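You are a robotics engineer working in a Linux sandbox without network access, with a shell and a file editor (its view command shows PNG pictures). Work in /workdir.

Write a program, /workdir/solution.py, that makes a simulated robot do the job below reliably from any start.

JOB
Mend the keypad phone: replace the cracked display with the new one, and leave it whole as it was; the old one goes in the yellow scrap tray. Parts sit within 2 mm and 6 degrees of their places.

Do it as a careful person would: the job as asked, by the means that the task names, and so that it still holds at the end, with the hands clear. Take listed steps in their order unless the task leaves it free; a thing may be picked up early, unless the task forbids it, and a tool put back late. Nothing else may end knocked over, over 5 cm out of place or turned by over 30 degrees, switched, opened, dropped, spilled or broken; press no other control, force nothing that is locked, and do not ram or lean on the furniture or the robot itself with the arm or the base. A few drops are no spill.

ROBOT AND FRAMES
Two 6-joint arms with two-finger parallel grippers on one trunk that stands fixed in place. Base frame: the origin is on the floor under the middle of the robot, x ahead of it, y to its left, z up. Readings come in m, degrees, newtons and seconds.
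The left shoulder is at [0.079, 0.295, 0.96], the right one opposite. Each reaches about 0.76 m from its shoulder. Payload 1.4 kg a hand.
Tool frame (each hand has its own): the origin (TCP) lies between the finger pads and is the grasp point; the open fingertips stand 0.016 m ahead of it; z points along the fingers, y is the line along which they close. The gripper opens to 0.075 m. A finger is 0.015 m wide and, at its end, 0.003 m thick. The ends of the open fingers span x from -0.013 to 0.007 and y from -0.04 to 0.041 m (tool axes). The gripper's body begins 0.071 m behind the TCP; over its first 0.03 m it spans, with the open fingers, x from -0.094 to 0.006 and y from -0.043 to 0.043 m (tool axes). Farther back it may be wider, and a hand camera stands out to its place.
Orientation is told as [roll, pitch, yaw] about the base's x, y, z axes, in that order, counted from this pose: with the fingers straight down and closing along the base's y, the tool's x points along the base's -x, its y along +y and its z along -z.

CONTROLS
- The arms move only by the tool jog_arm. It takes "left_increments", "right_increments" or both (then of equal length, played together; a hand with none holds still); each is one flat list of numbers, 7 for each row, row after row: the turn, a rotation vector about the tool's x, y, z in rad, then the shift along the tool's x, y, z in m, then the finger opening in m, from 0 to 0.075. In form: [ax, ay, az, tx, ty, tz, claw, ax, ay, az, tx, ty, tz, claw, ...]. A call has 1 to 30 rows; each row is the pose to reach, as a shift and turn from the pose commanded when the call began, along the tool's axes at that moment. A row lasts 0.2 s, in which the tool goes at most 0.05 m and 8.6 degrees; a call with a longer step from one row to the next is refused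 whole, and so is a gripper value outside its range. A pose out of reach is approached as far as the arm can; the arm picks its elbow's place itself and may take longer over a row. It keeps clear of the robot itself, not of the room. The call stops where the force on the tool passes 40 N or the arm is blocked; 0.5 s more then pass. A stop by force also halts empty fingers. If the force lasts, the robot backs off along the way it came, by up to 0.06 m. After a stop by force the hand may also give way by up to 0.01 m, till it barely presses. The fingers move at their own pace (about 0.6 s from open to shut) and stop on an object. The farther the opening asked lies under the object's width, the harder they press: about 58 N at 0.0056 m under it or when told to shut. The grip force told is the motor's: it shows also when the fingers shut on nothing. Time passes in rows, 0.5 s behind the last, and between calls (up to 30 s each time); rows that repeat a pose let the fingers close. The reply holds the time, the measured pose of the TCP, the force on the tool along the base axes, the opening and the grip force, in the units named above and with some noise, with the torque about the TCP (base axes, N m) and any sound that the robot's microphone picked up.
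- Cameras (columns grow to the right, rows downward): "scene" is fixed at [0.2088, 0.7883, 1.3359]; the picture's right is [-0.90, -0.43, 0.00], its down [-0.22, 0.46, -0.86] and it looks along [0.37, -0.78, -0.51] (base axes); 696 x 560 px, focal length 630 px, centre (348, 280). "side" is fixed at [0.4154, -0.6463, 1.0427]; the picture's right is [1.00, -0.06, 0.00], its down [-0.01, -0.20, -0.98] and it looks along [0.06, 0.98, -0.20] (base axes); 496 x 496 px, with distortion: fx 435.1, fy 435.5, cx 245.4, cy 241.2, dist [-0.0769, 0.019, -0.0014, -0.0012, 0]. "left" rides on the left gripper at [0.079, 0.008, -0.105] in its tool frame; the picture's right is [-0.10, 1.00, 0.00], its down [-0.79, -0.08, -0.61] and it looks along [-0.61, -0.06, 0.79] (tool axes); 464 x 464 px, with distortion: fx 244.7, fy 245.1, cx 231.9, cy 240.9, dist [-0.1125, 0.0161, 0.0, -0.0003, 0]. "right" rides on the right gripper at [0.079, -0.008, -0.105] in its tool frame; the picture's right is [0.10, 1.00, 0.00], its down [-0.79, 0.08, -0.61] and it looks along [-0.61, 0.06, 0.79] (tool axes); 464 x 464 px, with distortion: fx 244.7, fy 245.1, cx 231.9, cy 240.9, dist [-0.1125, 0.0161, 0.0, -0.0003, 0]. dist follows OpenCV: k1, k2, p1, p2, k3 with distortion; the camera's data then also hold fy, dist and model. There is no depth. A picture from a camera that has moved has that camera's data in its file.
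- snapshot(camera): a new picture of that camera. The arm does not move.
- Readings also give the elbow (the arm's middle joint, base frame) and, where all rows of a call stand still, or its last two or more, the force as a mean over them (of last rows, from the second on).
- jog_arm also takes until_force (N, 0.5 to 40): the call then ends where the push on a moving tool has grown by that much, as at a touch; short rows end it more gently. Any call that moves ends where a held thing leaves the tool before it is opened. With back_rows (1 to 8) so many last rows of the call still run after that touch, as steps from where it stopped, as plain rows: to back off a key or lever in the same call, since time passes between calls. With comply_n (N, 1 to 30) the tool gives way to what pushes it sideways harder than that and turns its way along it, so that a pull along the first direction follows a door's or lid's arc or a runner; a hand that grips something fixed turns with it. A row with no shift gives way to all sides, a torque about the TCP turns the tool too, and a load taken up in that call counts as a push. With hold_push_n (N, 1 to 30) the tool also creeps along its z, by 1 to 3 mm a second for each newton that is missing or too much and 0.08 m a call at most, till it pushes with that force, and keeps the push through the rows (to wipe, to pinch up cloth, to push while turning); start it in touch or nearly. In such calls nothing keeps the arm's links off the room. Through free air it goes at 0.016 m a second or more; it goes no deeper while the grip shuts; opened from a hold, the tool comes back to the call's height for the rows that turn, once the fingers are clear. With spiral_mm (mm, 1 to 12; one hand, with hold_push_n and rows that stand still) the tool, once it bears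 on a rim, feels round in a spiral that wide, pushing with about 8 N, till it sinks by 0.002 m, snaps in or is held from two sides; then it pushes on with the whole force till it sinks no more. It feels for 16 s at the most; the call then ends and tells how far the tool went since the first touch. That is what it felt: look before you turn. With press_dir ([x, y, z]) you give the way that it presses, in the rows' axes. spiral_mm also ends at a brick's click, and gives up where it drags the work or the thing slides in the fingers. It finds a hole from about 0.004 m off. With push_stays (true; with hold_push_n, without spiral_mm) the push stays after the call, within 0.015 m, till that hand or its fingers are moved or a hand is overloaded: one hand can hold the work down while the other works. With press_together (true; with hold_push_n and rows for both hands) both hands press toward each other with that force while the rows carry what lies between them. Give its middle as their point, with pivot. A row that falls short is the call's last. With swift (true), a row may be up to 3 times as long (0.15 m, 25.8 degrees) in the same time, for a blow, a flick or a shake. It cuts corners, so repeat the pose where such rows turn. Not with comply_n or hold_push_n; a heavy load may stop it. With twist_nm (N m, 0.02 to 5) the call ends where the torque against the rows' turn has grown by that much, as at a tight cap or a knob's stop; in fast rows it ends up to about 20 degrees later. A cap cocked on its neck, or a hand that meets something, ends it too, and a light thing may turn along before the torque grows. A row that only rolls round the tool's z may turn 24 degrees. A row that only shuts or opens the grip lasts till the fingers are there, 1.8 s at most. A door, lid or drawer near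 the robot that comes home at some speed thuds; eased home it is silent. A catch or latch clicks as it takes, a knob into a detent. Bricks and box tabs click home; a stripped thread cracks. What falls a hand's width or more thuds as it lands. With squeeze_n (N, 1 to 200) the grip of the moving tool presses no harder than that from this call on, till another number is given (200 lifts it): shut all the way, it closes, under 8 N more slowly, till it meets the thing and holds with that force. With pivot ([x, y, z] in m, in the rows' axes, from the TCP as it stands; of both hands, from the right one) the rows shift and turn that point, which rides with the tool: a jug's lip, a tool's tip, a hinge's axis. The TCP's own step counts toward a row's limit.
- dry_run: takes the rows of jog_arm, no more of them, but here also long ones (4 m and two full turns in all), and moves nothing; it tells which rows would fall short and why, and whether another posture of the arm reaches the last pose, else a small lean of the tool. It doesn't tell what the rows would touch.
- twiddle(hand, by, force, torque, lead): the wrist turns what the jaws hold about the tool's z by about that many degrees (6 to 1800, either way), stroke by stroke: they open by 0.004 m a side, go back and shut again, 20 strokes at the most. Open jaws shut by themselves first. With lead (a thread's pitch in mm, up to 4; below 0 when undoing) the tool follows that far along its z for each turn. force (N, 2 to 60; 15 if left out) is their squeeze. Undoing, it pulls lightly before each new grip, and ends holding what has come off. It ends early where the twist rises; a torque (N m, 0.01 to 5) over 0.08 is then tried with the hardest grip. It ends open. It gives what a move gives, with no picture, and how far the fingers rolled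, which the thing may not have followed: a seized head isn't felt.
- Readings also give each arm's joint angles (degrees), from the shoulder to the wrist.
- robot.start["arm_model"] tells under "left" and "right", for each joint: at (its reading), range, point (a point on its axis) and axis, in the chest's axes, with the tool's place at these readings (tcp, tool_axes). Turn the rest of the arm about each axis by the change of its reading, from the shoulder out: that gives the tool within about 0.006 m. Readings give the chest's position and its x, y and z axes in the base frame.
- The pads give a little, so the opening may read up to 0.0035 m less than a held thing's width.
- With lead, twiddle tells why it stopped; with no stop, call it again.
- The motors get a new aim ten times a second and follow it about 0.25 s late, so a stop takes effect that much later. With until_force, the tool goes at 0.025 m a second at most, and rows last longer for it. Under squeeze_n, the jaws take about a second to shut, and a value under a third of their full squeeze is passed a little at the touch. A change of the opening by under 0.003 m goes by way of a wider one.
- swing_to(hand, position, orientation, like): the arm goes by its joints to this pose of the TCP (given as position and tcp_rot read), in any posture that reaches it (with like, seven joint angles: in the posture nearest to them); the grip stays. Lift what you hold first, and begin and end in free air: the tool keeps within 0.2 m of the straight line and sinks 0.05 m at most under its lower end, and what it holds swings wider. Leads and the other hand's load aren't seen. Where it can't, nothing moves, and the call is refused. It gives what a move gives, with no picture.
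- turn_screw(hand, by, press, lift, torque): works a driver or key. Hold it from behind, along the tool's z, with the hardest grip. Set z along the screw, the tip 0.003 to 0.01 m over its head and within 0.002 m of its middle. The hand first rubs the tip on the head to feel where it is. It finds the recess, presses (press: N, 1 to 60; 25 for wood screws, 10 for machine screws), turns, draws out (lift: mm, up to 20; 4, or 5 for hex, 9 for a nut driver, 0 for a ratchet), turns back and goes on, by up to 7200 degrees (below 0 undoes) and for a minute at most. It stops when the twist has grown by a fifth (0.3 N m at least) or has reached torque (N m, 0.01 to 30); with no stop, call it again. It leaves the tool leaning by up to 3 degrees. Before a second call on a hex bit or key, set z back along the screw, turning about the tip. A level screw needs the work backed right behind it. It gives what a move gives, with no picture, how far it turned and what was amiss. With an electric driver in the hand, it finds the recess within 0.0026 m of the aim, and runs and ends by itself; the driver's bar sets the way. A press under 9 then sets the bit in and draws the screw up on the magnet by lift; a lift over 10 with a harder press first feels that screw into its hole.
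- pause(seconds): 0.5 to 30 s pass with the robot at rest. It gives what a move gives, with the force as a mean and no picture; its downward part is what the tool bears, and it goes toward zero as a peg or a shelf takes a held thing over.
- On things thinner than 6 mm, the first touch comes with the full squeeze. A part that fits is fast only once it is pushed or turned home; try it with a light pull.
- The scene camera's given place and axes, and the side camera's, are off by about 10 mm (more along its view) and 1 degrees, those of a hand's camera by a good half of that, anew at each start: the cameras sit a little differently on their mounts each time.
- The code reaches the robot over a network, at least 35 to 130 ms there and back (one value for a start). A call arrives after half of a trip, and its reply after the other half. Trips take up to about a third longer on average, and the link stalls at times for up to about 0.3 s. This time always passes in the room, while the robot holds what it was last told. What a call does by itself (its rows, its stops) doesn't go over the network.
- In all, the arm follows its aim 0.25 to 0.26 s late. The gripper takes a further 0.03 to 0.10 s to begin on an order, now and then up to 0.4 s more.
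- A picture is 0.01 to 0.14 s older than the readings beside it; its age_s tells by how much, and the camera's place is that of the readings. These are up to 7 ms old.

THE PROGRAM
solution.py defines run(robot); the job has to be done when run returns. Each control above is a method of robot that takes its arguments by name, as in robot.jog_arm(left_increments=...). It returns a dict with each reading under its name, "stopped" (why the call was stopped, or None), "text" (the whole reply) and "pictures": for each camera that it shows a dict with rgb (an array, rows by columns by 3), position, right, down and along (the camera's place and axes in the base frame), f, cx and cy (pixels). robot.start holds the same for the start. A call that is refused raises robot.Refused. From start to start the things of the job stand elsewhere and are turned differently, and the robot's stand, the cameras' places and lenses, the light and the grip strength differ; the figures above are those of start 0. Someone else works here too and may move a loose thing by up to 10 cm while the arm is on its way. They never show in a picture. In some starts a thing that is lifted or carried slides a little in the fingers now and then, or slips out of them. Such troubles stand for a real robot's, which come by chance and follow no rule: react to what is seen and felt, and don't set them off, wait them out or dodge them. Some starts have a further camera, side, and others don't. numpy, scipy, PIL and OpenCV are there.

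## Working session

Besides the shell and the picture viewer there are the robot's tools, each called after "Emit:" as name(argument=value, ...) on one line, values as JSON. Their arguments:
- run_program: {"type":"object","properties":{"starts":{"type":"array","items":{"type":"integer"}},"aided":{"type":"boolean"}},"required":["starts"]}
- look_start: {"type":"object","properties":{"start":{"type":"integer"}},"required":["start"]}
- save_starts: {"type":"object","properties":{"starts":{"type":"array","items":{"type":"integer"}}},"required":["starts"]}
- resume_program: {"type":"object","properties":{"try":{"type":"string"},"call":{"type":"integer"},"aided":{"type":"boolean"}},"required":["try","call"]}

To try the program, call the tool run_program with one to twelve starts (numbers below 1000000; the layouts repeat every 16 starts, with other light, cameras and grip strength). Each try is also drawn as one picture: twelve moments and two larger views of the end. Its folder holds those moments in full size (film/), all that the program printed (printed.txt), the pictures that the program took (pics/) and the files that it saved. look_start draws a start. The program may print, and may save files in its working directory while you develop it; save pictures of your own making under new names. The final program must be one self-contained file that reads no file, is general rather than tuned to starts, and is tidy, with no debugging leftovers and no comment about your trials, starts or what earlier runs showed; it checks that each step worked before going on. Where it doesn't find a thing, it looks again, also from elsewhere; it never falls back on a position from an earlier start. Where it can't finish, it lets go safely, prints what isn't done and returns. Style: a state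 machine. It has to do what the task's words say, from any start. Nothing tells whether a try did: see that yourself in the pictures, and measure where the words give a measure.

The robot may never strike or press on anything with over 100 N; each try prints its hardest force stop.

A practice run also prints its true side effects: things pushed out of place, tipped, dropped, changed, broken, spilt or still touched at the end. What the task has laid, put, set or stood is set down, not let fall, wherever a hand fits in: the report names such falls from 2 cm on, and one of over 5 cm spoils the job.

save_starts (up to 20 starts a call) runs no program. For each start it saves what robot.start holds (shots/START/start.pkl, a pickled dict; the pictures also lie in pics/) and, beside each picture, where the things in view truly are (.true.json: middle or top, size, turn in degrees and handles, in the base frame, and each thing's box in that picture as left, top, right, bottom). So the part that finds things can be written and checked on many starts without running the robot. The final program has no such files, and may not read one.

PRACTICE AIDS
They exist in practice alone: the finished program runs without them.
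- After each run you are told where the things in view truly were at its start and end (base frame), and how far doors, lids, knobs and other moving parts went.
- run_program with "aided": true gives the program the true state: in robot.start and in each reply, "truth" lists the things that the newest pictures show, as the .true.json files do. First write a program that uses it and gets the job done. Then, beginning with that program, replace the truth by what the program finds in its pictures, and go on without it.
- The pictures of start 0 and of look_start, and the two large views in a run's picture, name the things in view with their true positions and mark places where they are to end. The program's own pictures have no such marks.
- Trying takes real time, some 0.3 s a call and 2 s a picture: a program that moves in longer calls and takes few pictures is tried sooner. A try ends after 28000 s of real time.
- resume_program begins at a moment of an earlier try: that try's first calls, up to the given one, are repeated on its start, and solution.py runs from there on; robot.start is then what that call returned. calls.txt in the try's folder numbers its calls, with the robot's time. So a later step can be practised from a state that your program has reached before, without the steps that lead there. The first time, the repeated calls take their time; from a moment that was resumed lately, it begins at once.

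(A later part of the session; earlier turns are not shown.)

Emit:
run_program(starts=[9])

```text
start 9: the program ran to its end; ended at 131 s after 89 calls; force stops 0; side effects: none; picture: runs/024_start9/film.png
truly, at the start (base frame, m): rubber keypad middle [0.468, 0.15, 0.78], turned -90.0 degrees; new display middle [0.36, 0.006, 0.756], turned -118.0 degrees; steel display frame middle [0.49, 0.15, 0.777], turned -90.0 degrees; red front cover middle [0.49, 0.15, 0.777], turned -90.0 degrees; cracked display middle [0.516, 0.15, 0.777], turned -90.0 degrees; yellow scrap tray top [0.574, -0.079, 0.744], turned -105.0 degrees; green spares mat middle [0.36, 0.006, 0.747], turned -118.0 degrees; green ribbed mat middle [0.429, 0.339, 0.749], turned -75.0 degrees; yellow scrap tray middle [0.574, -0.079, 0.754], turned -105.0 degrees; keypad phone leaflet middle [0.735, 0.256, 0.873], turned -91.0 degrees
truly, at the end (base frame, m): rubber keypad middle [0.468, 0.15, 0.78], turned -90.0 degrees; new display middle [0.36, 0.006, 0.756], turned -118.0 degrees; steel display frame middle [0.49, 0.15, 0.777], turned -90.0 degrees; red front cover middle [0.49, 0.15, 0.777], turned -90.0 degrees; cracked display middle [0.516, 0.15, 0.777], turned -90.0 degrees; yellow scrap tray top [0.574, -0.079, 0.744], turned -105.0 degrees; green spares mat middle [0.36, 0.006, 0.747], turned -118.0 degrees; green ribbed mat middle [0.429, 0.339, 0.749], turned -75.0 degrees; keypad phone leaflet middle [0.735, 0.256, 0.873], turned -91.0 degrees; yellow scrap tray middle [0.574, -0.079, 0.754], turned -105.0 degrees
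```

```bash
cd /workdir; cat runs/024_start9/say.txt | head -120; cat dev/x1.py; cat dev/mk.sh
```

```text
creep12  9.0 [510.6 149.7  97.5] lag [ 1.7 -0.7  6.9] dq [ 0.02 -0.42 -2.09  2.19 -0.01] qlag [-0.02  0.9  -0.07  0.03  0.01] [-0.4, 0.8, 0.5] [0.01, 0.05, 0.02]
creep    11.5 [510.3 149.9  84.8] lag [ 1.5 -0.5  6.2] dq [ 0.   -0.25  0.48 -0.46 -0.05] qlag [-0.    0.85 -0.14  0.06  0.05] [0.5, -0.4, 1.2] [0.01, 0.03, -0.03]
pause    12.6 [510.3 149.9  84.8] lag [ 1.5 -0.5  6.2] dq [ 0.   -0.25  0.48 -0.46 -0.05] qlag [-0.    0.85 -0.14  0.06  0.05] [-0.1, -0.2, 1.5] [0.04, 0.0, 0.0]
pause    13.7 [510.2 149.9  84.7] lag [ 1.4 -0.5  6.1] dq [ 0.01 -0.28  0.57 -0.51 -0.05] qlag [-0.01  0.88 -0.22  0.12  0.05] [0.5, -0.9, 0.2] [0.02, 0.04, -0.02]
pause    14.9 [510.2 149.9  84.6] lag [ 1.4 -0.5  5.9] dq [-0.   -0.12  0.3  -0.31 -0.08] qlag [ 0.    0.72  0.04 -0.09  0.08] [-0.4, -0.1, 0.6] [0.05, 0.0, -0.02]
pause    16.0 [510.1 149.9  84.6] lag [ 1.3 -0.5  5.9] dq [-0.   -0.16  0.38 -0.35 -0.08] qlag [ 0.    0.76 -0.03 -0.05  0.08] [0.9, 0.2, 1.0] [-0.03, 0.0, -0.01]
nudge    17.0 [510.5 150.2  81. ] lag [ 1.8 -0.1  5.4] dq [-0.07 -0.34  1.52 -1.53 -0.11] qlag [ 0.07  1.02 -0.64  0.52  0.11] [0.2, 0.3, 1.0] [0.02, 0.02, -0.02]
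pause    18.1 [510.5 150.3  80.9] lag [ 1.8 -0.1  5.3] dq [-0.04 -0.29  1.45 -1.48 -0.02] qlag [ 0.04  0.97 -0.57  0.47  0.02] [0.1, -0.6, 1.4] [0.04, 0.02, 0.0]
pause    19.2 [510.4 150.3  80.9] lag [ 1.7 -0.1  5.3] dq [-0.04 -0.33  1.52 -1.51 -0.02] qlag [ 0.04  1.01 -0.64  0.5   0.02] [0.0, 0.1, 1.0] [-0.01, 0.04, -0.03]
relax    20.2 [508.4 150.4  79.3] lag [-2.4  0.3 -3.3] dq [ 0.01 -0.31  1.89 -1.49 -0.04] qlag [-0.05 -0.18 -0.45  0.05 -0.  ] [-6.1, 3.0, -0.7] [0.01, -0.04, 0.01]
pause    21.3 [508.6 150.4  79.5] lag [-2.2  0.3 -3.1] dq [ 0.   -0.25  1.73 -1.39 -0.04] qlag [-0.04 -0.24 -0.29 -0.05 -0.  ] [-2.7, 0.9, -0.2] [0.03, 0.02, -0.01]
pause    22.5 [508.6 150.4  79.5] lag [-2.2  0.3 -3.1] dq [ 0.   -0.25  1.72 -1.38 -0.04] qlag [-0.04 -0.24 -0.29 -0.05 -0.  ] [-1.9, 1.3, 0.0] [-0.01, -0.02, -0.01]
pause    23.6 [508.7 150.4  79.6] lag [-2.1  0.3 -3. ] dq [ 0.01 -0.37  1.92 -1.55 -0.01] qlag [-0.05 -0.12 -0.48  0.12 -0.03] [-1.4, 1.2, -0.3] [-0.05, -0.01, -0.03]
hold     24.4 [508.7 150.4  79.6] lag [-2.1  0.3 -3. ] dq [ 0.01 -0.37  1.92 -1.55 -0.01] qlag [-0.05 -0.12 -0.48  0.12 -0.03] [-2.6, 0.4, -0.6] [-0.02, -0.02, -0.03]
hold     25.2 [508.7 150.4  79.6] lag [-2.1  0.3 -3. ] dq [ 0.01 -0.37  1.92 -1.55 -0.01] qlag [-0.05 -0.12 -0.48  0.12 -0.03] [-3.0, 0.9, -0.1] [0.02, -0.02, 0.01]
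hold     26.1 [508.8 150.4  79.7] lag [-2.   0.3 -2.9] dq [ 0.01 -0.33  1.83 -1.5  -0.01] qlag [-0.05 -0.16 -0.39  0.06 -0.03] [-3.5, 1.0, -1.6] [-0.01, 0.02, -0.05]
close    27.3 [508.7 150.4  79.6] lag [-2.1  0.3 -3. ] dq [ 0.01 -0.37  1.91 -1.55 -0.01] qlag [-0.05 -0.13 -0.48  0.11 -0.03] [-1.3, -0.2, -0.1] [0.01, -0.02, -0.04]
open     28.5 [509.6 150.2  78.1] lag [-1.3  0.1 -4.4] dq [-0.01 -0.37  2.24 -2.1  -0.05] qlag [-0.03 -0.12 -0.8   0.66  0.01] [2.9, -1.0, 0.8] [0.01, 0.01, -0.02]
close    29.7 [510.  150.3  80.3] lag [-0.8  0.2 -2.2] dq [-0.02 -0.45  1.89 -1.76 -0.02] qlag [-0.02 -0.04 -0.45  0.32 -0.02] [1.9, -1.0, 0.4] [-0.03, -0.01, -0.02]
open     30.9 [509.1 150.4  80.5] lag [-1.7  0.3 -2.1] dq [-0.03 -0.3   1.58 -1.32 -0.11] qlag [-0.01 -0.2  -0.14 -0.12  0.07] [-0.9, 0.1, -1.0] [0.01, 0.0, 0.02]
pause5   36.5 [509.3 150.4  80.6] lag [-1.6  0.3 -1.9] dq [-0.03 -0.41  1.77 -1.48 -0.08] qlag [-0.01 -0.08 -0.33  0.04  0.04] [-1.0, 0.0, 0.2] [0.02, -0.02, -0.02]
creep12  40.8 [511.5 149.3 100.4] lag [ 0.  -0.2  0.2] dq [-0.01 -0.29 -3.    2.85 -0.07] qlag [ 0.01 -0.43  0.85 -0.63  0.07] [2.4, -0.4, 0.9] [0.02, 0.03, 0.0]
creep    43.7 [510.9 150.3  84.3] lag [ 2.2 -0.1  5.7] dq [-0.06 -0.23  0.56 -0.64 -0.01] qlag [ 0.06  0.83 -0.21  0.24  0.01] [-0.2, -0.1, 0.6] [0.03, -0.01, 0.03]
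hold     44.5 [510.9 150.3  84.3] lag [ 2.2 -0.1  5.7] dq [-0.06 -0.23  0.56 -0.64 -0.01] qlag [ 0.06  0.83 -0.21  0.24  0.01] [0.2, 1.3, 1.3] [0.05, 0.02, 0.02]
hold     45.3 [510.8 150.2  84. ] lag [ 2.1 -0.2  5.4] dq [-0.05 -0.25  0.66 -0.73 -0.01] qlag [ 0.05  0.85 -0.32  0.33  0.01] [-1.4, 0.3, 0.0] [0.0, 0.03, 0.03]
hold     46.1 [510.8 150.2  83.9] lag [ 2.1 -0.2  5.3] dq [-0.05 -0.25  0.68 -0.75 -0.01] qlag [ 0.05  0.85 -0.33  0.35  0.01] [-2.1, -0.5, 1.0] [0.02, 0.01, -0.01]
hold     46.9 [510.8 150.2  83.9] lag [ 2.1 -0.2  5.3] dq [-0.05 -0.25  0.68 -0.75 -0.01] qlag [ 0.05  0.85 -0.33  0.35  0.01] [-2.1, 0.4, 0.4] [0.0, -0.01, 0.0]
nudge    47.9 [510.5 150.1  82.6] lag [ 1.8 -0.3  7. ] dq [-0.03 -0.32  1.11 -1.11 -0.01] qlag [ 0.03  1.   -0.23  0.1   0.01] [0.7, -1.1, 1.4] [0.01, 0.01, -0.01]
pause    49.1 [510.4 150.1  82.5] lag [ 1.7 -0.3  6.9] dq [ 0.01 -0.3   1.11 -1.09  0.09] qlag [-0.01  0.99 -0.23  0.08 -0.09] [0.8, -0.7, 0.3] [0.01, 0.01, 0.01]
pause    50.2 [510.4 150.1  82.4] lag [ 1.6 -0.3  6.8] dq [-0.   -0.15  0.84 -0.88  0.06] qlag [ 0.    0.83  0.04 -0.12 -0.06] [1.1, 0.0, 0.0] [0.03, 0.02, 0.04]
relax    51.4 [509.6 150.3  83.5] lag [-1.2  0.4 -0.5] dq [-0.02 -0.14  0.59 -0.46 -0.  ] qlag [ 0.02 -0.17  0.17 -0.36  0.03] [-3.9, 0.1, -1.4] [0.02, 0.01, 0.0]
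pause    52.5 [509.6 150.3  83.5] lag [-1.2  0.4 -0.5] dq [-0.02 -0.14  0.59 -0.46 -0.  ] qlag [ 0.02 -0.17  0.17 -0.36  0.03] [-1.8, 1.2, 0.7] [-0.01, -0.03, 0.04]
pause    53.6 [509.7 150.3  83.5] lag [-1.1  0.4 -0.5] dq [-0.02 -0.1   0.52 -0.42 -0.  ] qlag [ 0.02 -0.21  0.24 -0.39  0.03] [-2.2, 0.6, -0.9] [0.01, -0.02, -0.04]
pause    54.8 [509.7 150.3  83.5] lag [-1.1  0.4 -0.5] dq [-0.02 -0.1   0.52 -0.42 -0.  ] qlag [ 0.02 -0.21  0.24 -0.39  0.03] [-0.8, 1.0, -0.8] [0.03, -0.01, 0.01]
hold     55.6 [509.7 150.2  83.5] lag [-1.1  0.3 -0.5] dq [-0.01 -0.09  0.5  -0.41 -0.  ] qlag [ 0.01 -0.22  0.26 -0.4   0.03] [-2.4, 0.2, -0.6] [-0.02, 0.01, -0.03]
hold     56.4 [509.7 150.2  83.5] lag [-1.1  0.3 -0.5] dq [-0.01 -0.09  0.5  -0.41 -0.  ] qlag [ 0.01 -0.22  0.26 -0.4   0.03] [-1.7, 0.8, -0.3] [-0.03, 0.0, 0.0]
hold     57.2 [509.8 150.2  83.6] lag [-1.   0.3 -0.4] dq [-0.02 -0.05  0.41 -0.35 -0.  ] qlag [ 0.01 -0.26  0.35 -0.46  0.03] [-2.2, 0.3, 0.0] [0.02, -0.02, 0.01]
close    58.4 [510.7 150.3  82.9] lag [-0.1  0.4 -1.1] dq [-0.07 -0.12  0.67 -0.77 -0.04] qlag [ 0.06 -0.19  0.09 -0.04  0.07] [1.0, -1.1, 0.3] [0.04, 0.01, 0.04]
open     59.6 [510.3 150.2  83. ] lag [-0.5  0.3 -1. ] dq [-0.05 -0.1   0.62 -0.65 -0.07] qlag [ 0.05 -0.21  0.14 -0.17  0.1 ] [-2.0, 0.6, -0.5] [0.0, -0.02, -0.01]
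close    60.9 [509.6 150.2  83.4] lag [-1.2  0.3 -0.7] dq [-0.02  0.04  0.3  -0.24 -0.03] qlag [ 0.02 -0.34  0.46 -0.57  0.06] [-2.6, 0.8, -1.3] [-0.01, 0.0, 0.0]
open     62.1 [509.2 150.2  81.6] lag [-1.6  0.3 -2.5] dq [-0.01 -0.07  0.91 -0.74 -0.03] qlag [ 0.   -0.24 -0.15 -0.07  0.06] [-0.9, 0.0, -1.2] [0.01, 0.0, 0.05]
pause5   67.7 [509.3 150.1  81.9] lag [-1.5  0.2 -2.1] dq [ 0.01 -0.18  1.05 -0.86  0.  ] qlag [-0.01 -0.12 -0.29  0.05  0.03] [-1.3, 0.5, -0.1] [0.01, -0.01, 0.0]
creep12  72.2 [510.8 149.7  98.7] lag [-0.7  0.1 -1.5] dq [-0.01  0.01 -3.14  3.01 -0.07] qlag [ 0.01 -0.72  0.99 -0.79  0.07] [0.9, -0.2, -0.9] [-0.01, 0.04, -0.03]
creep    74.8 [508.7 150.7  85.2] lag [-0.7  0.5  4.3] dq [-0.03 -0.19  0.33  0.08  0.04] qlag [ 0.03  0.51  0.02 -0.48 -0.04] [-5.7, 1.3, 0.3] [-0.02, -0.03, 0.01]
pause    75.9 [508.7 150.7  85.3] lag [-0.7  0.5  4.4] dq [-0.02 -0.35  0.6  -0.12  0.07] qlag [ 0.02  0.67 -0.26 -0.28 -0.07] [-3.6, 1.4, -0.2] [0.02, 0.01, 0.04]
pause    77.0 [508.8 150.7  85.3] lag [-0.6  0.5  4.4] dq [-0.02 -0.31  0.53 -0.09  0.07] qlag [ 0.02  0.63 -0.19 -0.31 -0.07] [-4.5, 1.1, -0.4] [0.02, 0.0, -0.03]
pause    78.2 [508.8 150.7  85.3] lag [-0.6  0.5  4.4] dq [-0.02 -0.31  0.53 -0.09  0.07] qlag [ 0.02  0.63 -0.18 -0.31 -0.07] [-4.0, 2.7, 0.2] [0.05, 0.01, 0.02]
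pause    79.3 [508.8 150.7  85.3] lag [-0.6  0.5  4.4] dq [-0.02 -0.31  0.53 -0.09  0.07] qlag [ 0.02  0.63 -0.18 -0.31 -0.07] [-4.3, 1.6, 0.8] [0.0, 0.0, 0.01]
nudge    80.3 [509.8 150.3  83.6] lag [0.4 0.1 5.7] dq [-0.03 -0.07  0.44 -0.37  0.  ] qlag [ 0.03  0.46  0.45 -0.64 -0.  ] [-8.6, 1.9, 0.6] [0.0, -0.02, -0.02]
pause    81.4 [509.9 150.4  83.7] lag [0.5 0.2 5.8] dq [-0.05 -0.04  0.37 -0.33  0.  ] qlag [ 0.05  0.43  0.52 -0.69 -0.  ] [-3.9, 1.5, 0.4] [0.02, -0.02, -0.03]
pause    82.5 [509.9 150.4  83.7] lag [0.5 0.2 5.8] dq [-0.05 -0.04  0.37 -0.33  0.  ] qlag [ 0.05  0.43  0.52 -0.69 -0.  ] [-3.5, 0.3, 0.1] [0.02, 0.0, -0.06]
relax    83.5 [511.  149.9  87.9] lag [ 0.7 -0.3  2.6] dq [-0.01 -0.   -0.68  0.5   0.07] qlag [-0.04 -0.2   0.97 -0.75 -0.09] [-4.5, 1.6, -0.3] [0.02, -0.02, -0.01]
pause    84.6 [511.  149.8  87.9] lag [ 0.7 -0.4  2.6] dq [ 0.    0.01 -0.7   0.51  0.07] qlag [-0.05 -0.21  0.99 -0.76 -0.09] [-4.5, 1.7, -0.5] [-0.03, -0.01, -0.02]
pause    85.7 [511.  149.8  87.9] lag [ 0.7 -0.4  2.6] dq [ 0.    0.01 -0.7   0.51  0.07] qlag [-0.05 -0.21  0.99 -0.76 -0.09] [-4.2, 1.7, -0.8] [-0.03, -0.01, -0.02]
pause    86.9 [511.  150.1  88. ] lag [ 0.7 -0.1  2.7] dq [-0.03 -0.03 -0.66  0.5   0.06] qlag [-0.02 -0.18  0.95 -0.75 -0.09] [-4.7, 1.4, -1.2] [0.01, -0.05, 0.0]
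hold     87.8 [511.1 150.1  88. ] lag [ 0.8 -0.1  2.7] dq [-0.03  0.01 -0.73  0.53  0.06] qlag [-0.02 -0.22  1.02 -0.78 -0.09] [-3.3, 1.2, -1.0] [0.03, -0.01, -0.01]
hold     88.6 [511.1 150.1  88. ] lag [ 0.8 -0.1  2.7] dq [-0.03  0.01 -0.73  0.53  0.06] qlag [-0.02 -0.22  1.02 -0.78 -0.09] [-3.8, 1.7, -1.0] [-0.03, 0.0, -0.03]
hold     89.4 [511.1 150.1  88. ] lag [ 0.8 -0.1  2.7] dq [-0.03  0.01 -0.73  0.53  0.06] qlag [-0.02 -0.22  1.02 -0.78 -0.09] [-4.4, 1.9, -0.4] [0.0, -0.02, -0.03]
close    90.6 [511.4 150.1  88. ] lag [ 1.1 -0.1  2.7] dq [-0.03 -0.04 -0.65  0.4   0.09] qlag [-0.02 -0.17  0.94 -0.65 -0.12] [-1.6, -1.2, 0.2] [0.01, 0.04, -0.01]
open     91.8 [511.2 149.9  87.2] lag [ 0.9 -0.3  1.9] dq [-0.04 -0.13 -0.29  0.11 -0.  ] qlag [-0.01 -0.08  0.58 -0.36 -0.02] [2.7, 0.1, 0.9] [0.05, 0.0, -0.03]
close    93.0 [511.3 150.1  87.2] lag [ 1.  -0.1  1.9] dq [-0.06 -0.12 -0.32  0.12 -0.  ] qlag [ 0.01 -0.09  0.61 -0.37 -0.02] [0.0, 1.4, -0.1] [0.0, 0.0, -0.04]
open     94.3 [511.2 150.1  87. ] lag [ 0.9 -0.1  1.7] dq [-0.03 -0.1  -0.3   0.12  0.09] qlag [-0.02 -0.11  0.59 -0.37 -0.12] [0.5, 0.1, 0.5] [-0.03, -0.02, 0.0]
pause5   99.9 [511.2 150.1  87. ] lag [ 0.9 -0.1  1.7] dq [-0.03 -0.1  -0.3   0.12  0.09] qlag [-0.02 -0.11  0.59 -0.37 -0.12] [0.7, 0.0, -0.6] [0.03, 0.01, -0.01]
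creep12  104.6 [510.9 149.5  99. ] lag [-0.6 -0.  -1.2] dq [-0.04 -0.01 -3.19  3.04 -0.16] qlag [ 0.04 -0.71  1.03 -0.82  0.16] [3.4, 0.1, 0.2] [0.01, 0.01, -0.02]
creep    107.3 [510.5 150.   84.6] lag [ 1.2 -0.2  4. ] dq [-0.03 -0.2   0.44 -0.46 -0.03] qlag [ 0.03  0.55 -0.09  0.06  0.03] [2.4, -1.3, 1.4] [0.02, 0.01, -0.02]
hold     108.1 [510.5 150.1  84.4] lag [ 1.1 -0.1  3.8] dq [-0.05 -0.05  0.21 -0.28 -0.06] qlag [ 0.05  0.4   0.14 -0.11  0.06] [0.5, -0.6, 0.6] [-0.02, 0.03, 0.0]
hold     108.9 [510.4 150.1  84.3] lag [ 1.  -0.1  3.7] dq [-0.05 -0.08  0.3  -0.34 -0.06] qlag [ 0.05  0.44  0.05 -0.06  0.06] [1.5, -1.1, 0.8] [0.05, -0.01, 0.02]
hold     109.7 [510.4 150.1  84.3] lag [ 1.  -0.1  3.7] dq [-0.05 -0.08  0.3  -0.34 -0.06] qlag [ 0.05  0.44  0.05 -0.06  0.06] [2.0, 0.3, 0.9] [0.01, 0.05, 0.01]
hold     110.5 [510.4 150.1  84.2] lag [ 1.  -0.1  3.6] dq [-0.05 -0.08  0.32 -0.36 -0.06] qlag [ 0.05  0.44  0.03 -0.04  0.06] [1.3, -0.6, 0.3] [0.01, -0.01, 0.02]
nudge    111.6 [510.3 150.6  82.4] lag [0.9 0.4 4.8] dq [-0.1  -0.14  0.83 -0.82 -0.07] qlag [ 0.1   0.57  0.05 -0.19  0.07] [2.6, -0.8, 1.2] [0.03, 0.03, 0.05]
pause    112.7 [510.3 150.6  82.2] lag [0.9 0.4 4.6] dq [-0.1  -0.13  0.87 -0.86 -0.07] qlag [ 0.1   0.56  0.01 -0.15  0.07] [0.8, -0.7, 0.5] [0.01, 0.0, 0.05]
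pause    113.8 [510.2 150.6  82.1] lag [0.8 0.4 4.5] dq [-0.1  -0.17  0.96 -0.92 -0.07] qlag [ 0.1   0.6  -0.07 -0.1   0.07] [0.1, 0.4, 0.6] [0.03, 0.03, 0.0]
relax    114.8 [509.4 150.3  82.8] lag [-1.2 -0.1 -0.9] dq [-0.03 -0.04  0.58 -0.44 -0.03] qlag [-0.07 -0.29  0.29 -0.4  -0.07] [-6.2, 2.0, -1.0] [-0.06, -0.04, 0.02]
pause    115.9 [509.5 150.1  83. ] lag [-1.  -0.3 -0.7] dq [-0.   -0.14  0.72 -0.57  0.01] qlag [-0.1  -0.19  0.16 -0.27 -0.1 ] [-4.3, 2.2, -1.0] [0.01, -0.01, -0.01]
pause    117.0 [509.6 150.1  83. ] lag [-0.9 -0.3 -0.7] dq [-0.01 -0.11  0.65 -0.54  0.01] qlag [-0.09 -0.22  0.23 -0.3  -0.1 ] [-3.7, 1.5, 0.3] [0.02, -0.01, -0.04]
pause    118.1 [509.6 150.1  83. ] lag [-0.9 -0.3 -0.7] dq [-0.04 -0.16  0.74 -0.62 -0.09] qlag [-0.06 -0.17  0.13 -0.23 -0.  ] [-4.0, 1.3, -0.9] [0.0, -0.04, -0.03]
hold     118.9 [509.6 150.   83.1] lag [-0.9 -0.4 -0.6] dq [-0.03 -0.14  0.7  -0.58 -0.09] qlag [-0.07 -0.18  0.18 -0.26 -0.  ] [-3.7, 0.8, -0.3] [0.0, -0.05, -0.01]
hold     119.7 [509.7 150.   83.1] lag [-0.8 -0.4 -0.6] dq [-0.03 -0.11  0.63 -0.55 -0.09] qlag [-0.07 -0.22  0.24 -0.29 -0.  ] [-2.8, 0.7, -0.2] [-0.02, 0.0, -0.03]
hold     120.5 [509.7 150.   83.1] lag [-0.8 -0.4 -0.6] dq [-0.03 -0.11  0.63 -0.55 -0.09] qlag [-0.07 -0.22  0.24 -0.29 -0.  ] [-4.1, 1.5, -0.6] [0.01, -0.08, 0.01]
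close    121.8 [510.9 149.9  82.2] lag [ 0.3 -0.5 -1.5] dq [-0.06 -0.2   0.97 -1.12 -0.09] qlag [-0.03 -0.13 -0.1   0.27 -0.  ] [3.4, -0.3, 0.9] [0.02, 0.0, 0.03]
open     123.0 [510.7 149.5  82.2] lag [ 0.1 -0.8 -1.5] dq [-0.02 -0.23  1.03 -1.15 -0.1 ] qlag [-0.08 -0.1  -0.16  0.3   0.  ] [2.4, 0.0, 1.2] [0.02, 0.02, -0.01]
close    124.2 [510.7 149.5  82.2] lag [ 0.1 -0.8 -1.5] dq [-0.03 -0.08  0.75 -0.93 -0.13] qlag [-0.07 -0.25  0.12  0.08  0.03] [-0.2, 0.1, -0.1] [0.03, -0.02, 0.01]
open     125.4 [510.8 149.7  82.2] lag [ 0.2 -0.6 -1.5] dq [-0.05 -0.06  0.72 -0.91 -0.13] qlag [-0.05 -0.27  0.15  0.07  0.03] [-0.1, 0.7, -0.6] [0.01, -0.03, 0.0]
pause5   131.0 [510.9 149.7  82.3] lag [ 0.3 -0.6 -1.4] dq [-0.05 -0.18  0.92 -1.08 -0.1 ] qlag [-0.05 -0.15 -0.04  0.24  0.  ] [-1.9, 0.6, 0.0] [0.02, -0.01, 0.03]

# ======== experiment
np.set_printoptions(precision=2, suppress=True, linewidth=220)
def run(robot):
    link = Link(robot); h = Hand(link, 'left'); h.anchor_aim()
    f = open('say.txt', 'w')
    def show(tag):
        q = h.joints; qa = h.arm.inverse(h.aim, q)
        print(tag.ljust(8), link.t, h.reading[:3, 3].round(1), 'lag', (h.reading - h.aim)[:3, 3].round(1), 'dq', (q - Q)[:5], 'qlag', (qa - q)[:5], link.F, link.T, file=f)
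    oc = link.call
    def call(name, **k):
        r = oc(name, **k); link.t = r['time_s']; link.F = r['left_wrist_force']; link.T = r['left_ft_torque']; return r
    link.call = call
    P = pose(510, 150, 85, 0, -4); Q = h.solve(P, h.joints)
    for k in range(4):
        h.move(raised(P, 36), 22); h.creep(raised(P, 12)); show('creep12'); h.creep(P); show('creep')
        if k % 2 == 0:
            for i in range(4): h.read(link.call('pause', seconds=.5)); show('pause')
        else:
            for i in range(4): h.send([h.aim]); show('hold')
        h.nudge(-3); show('nudge')
        for i in range(2): h.read(link.call('pause', seconds=.5)); show('pause')
        h.relax(); show('relax')
        for i in range(3): h.read(link.call('pause', seconds=.5)); show('pause')
        for i in range(3): h.send([h.aim]); show('hold')
        for i in range(2):
            h.grip(33); show('close'); h.grip(53); show('open')
        h.read(link.call('pause', seconds=5)); show('pause5')
    f.close()
#!/bin/bash
cd /workdir; cat dev/sol.py "$@" > solution.py; python3 -c "import solution"
```

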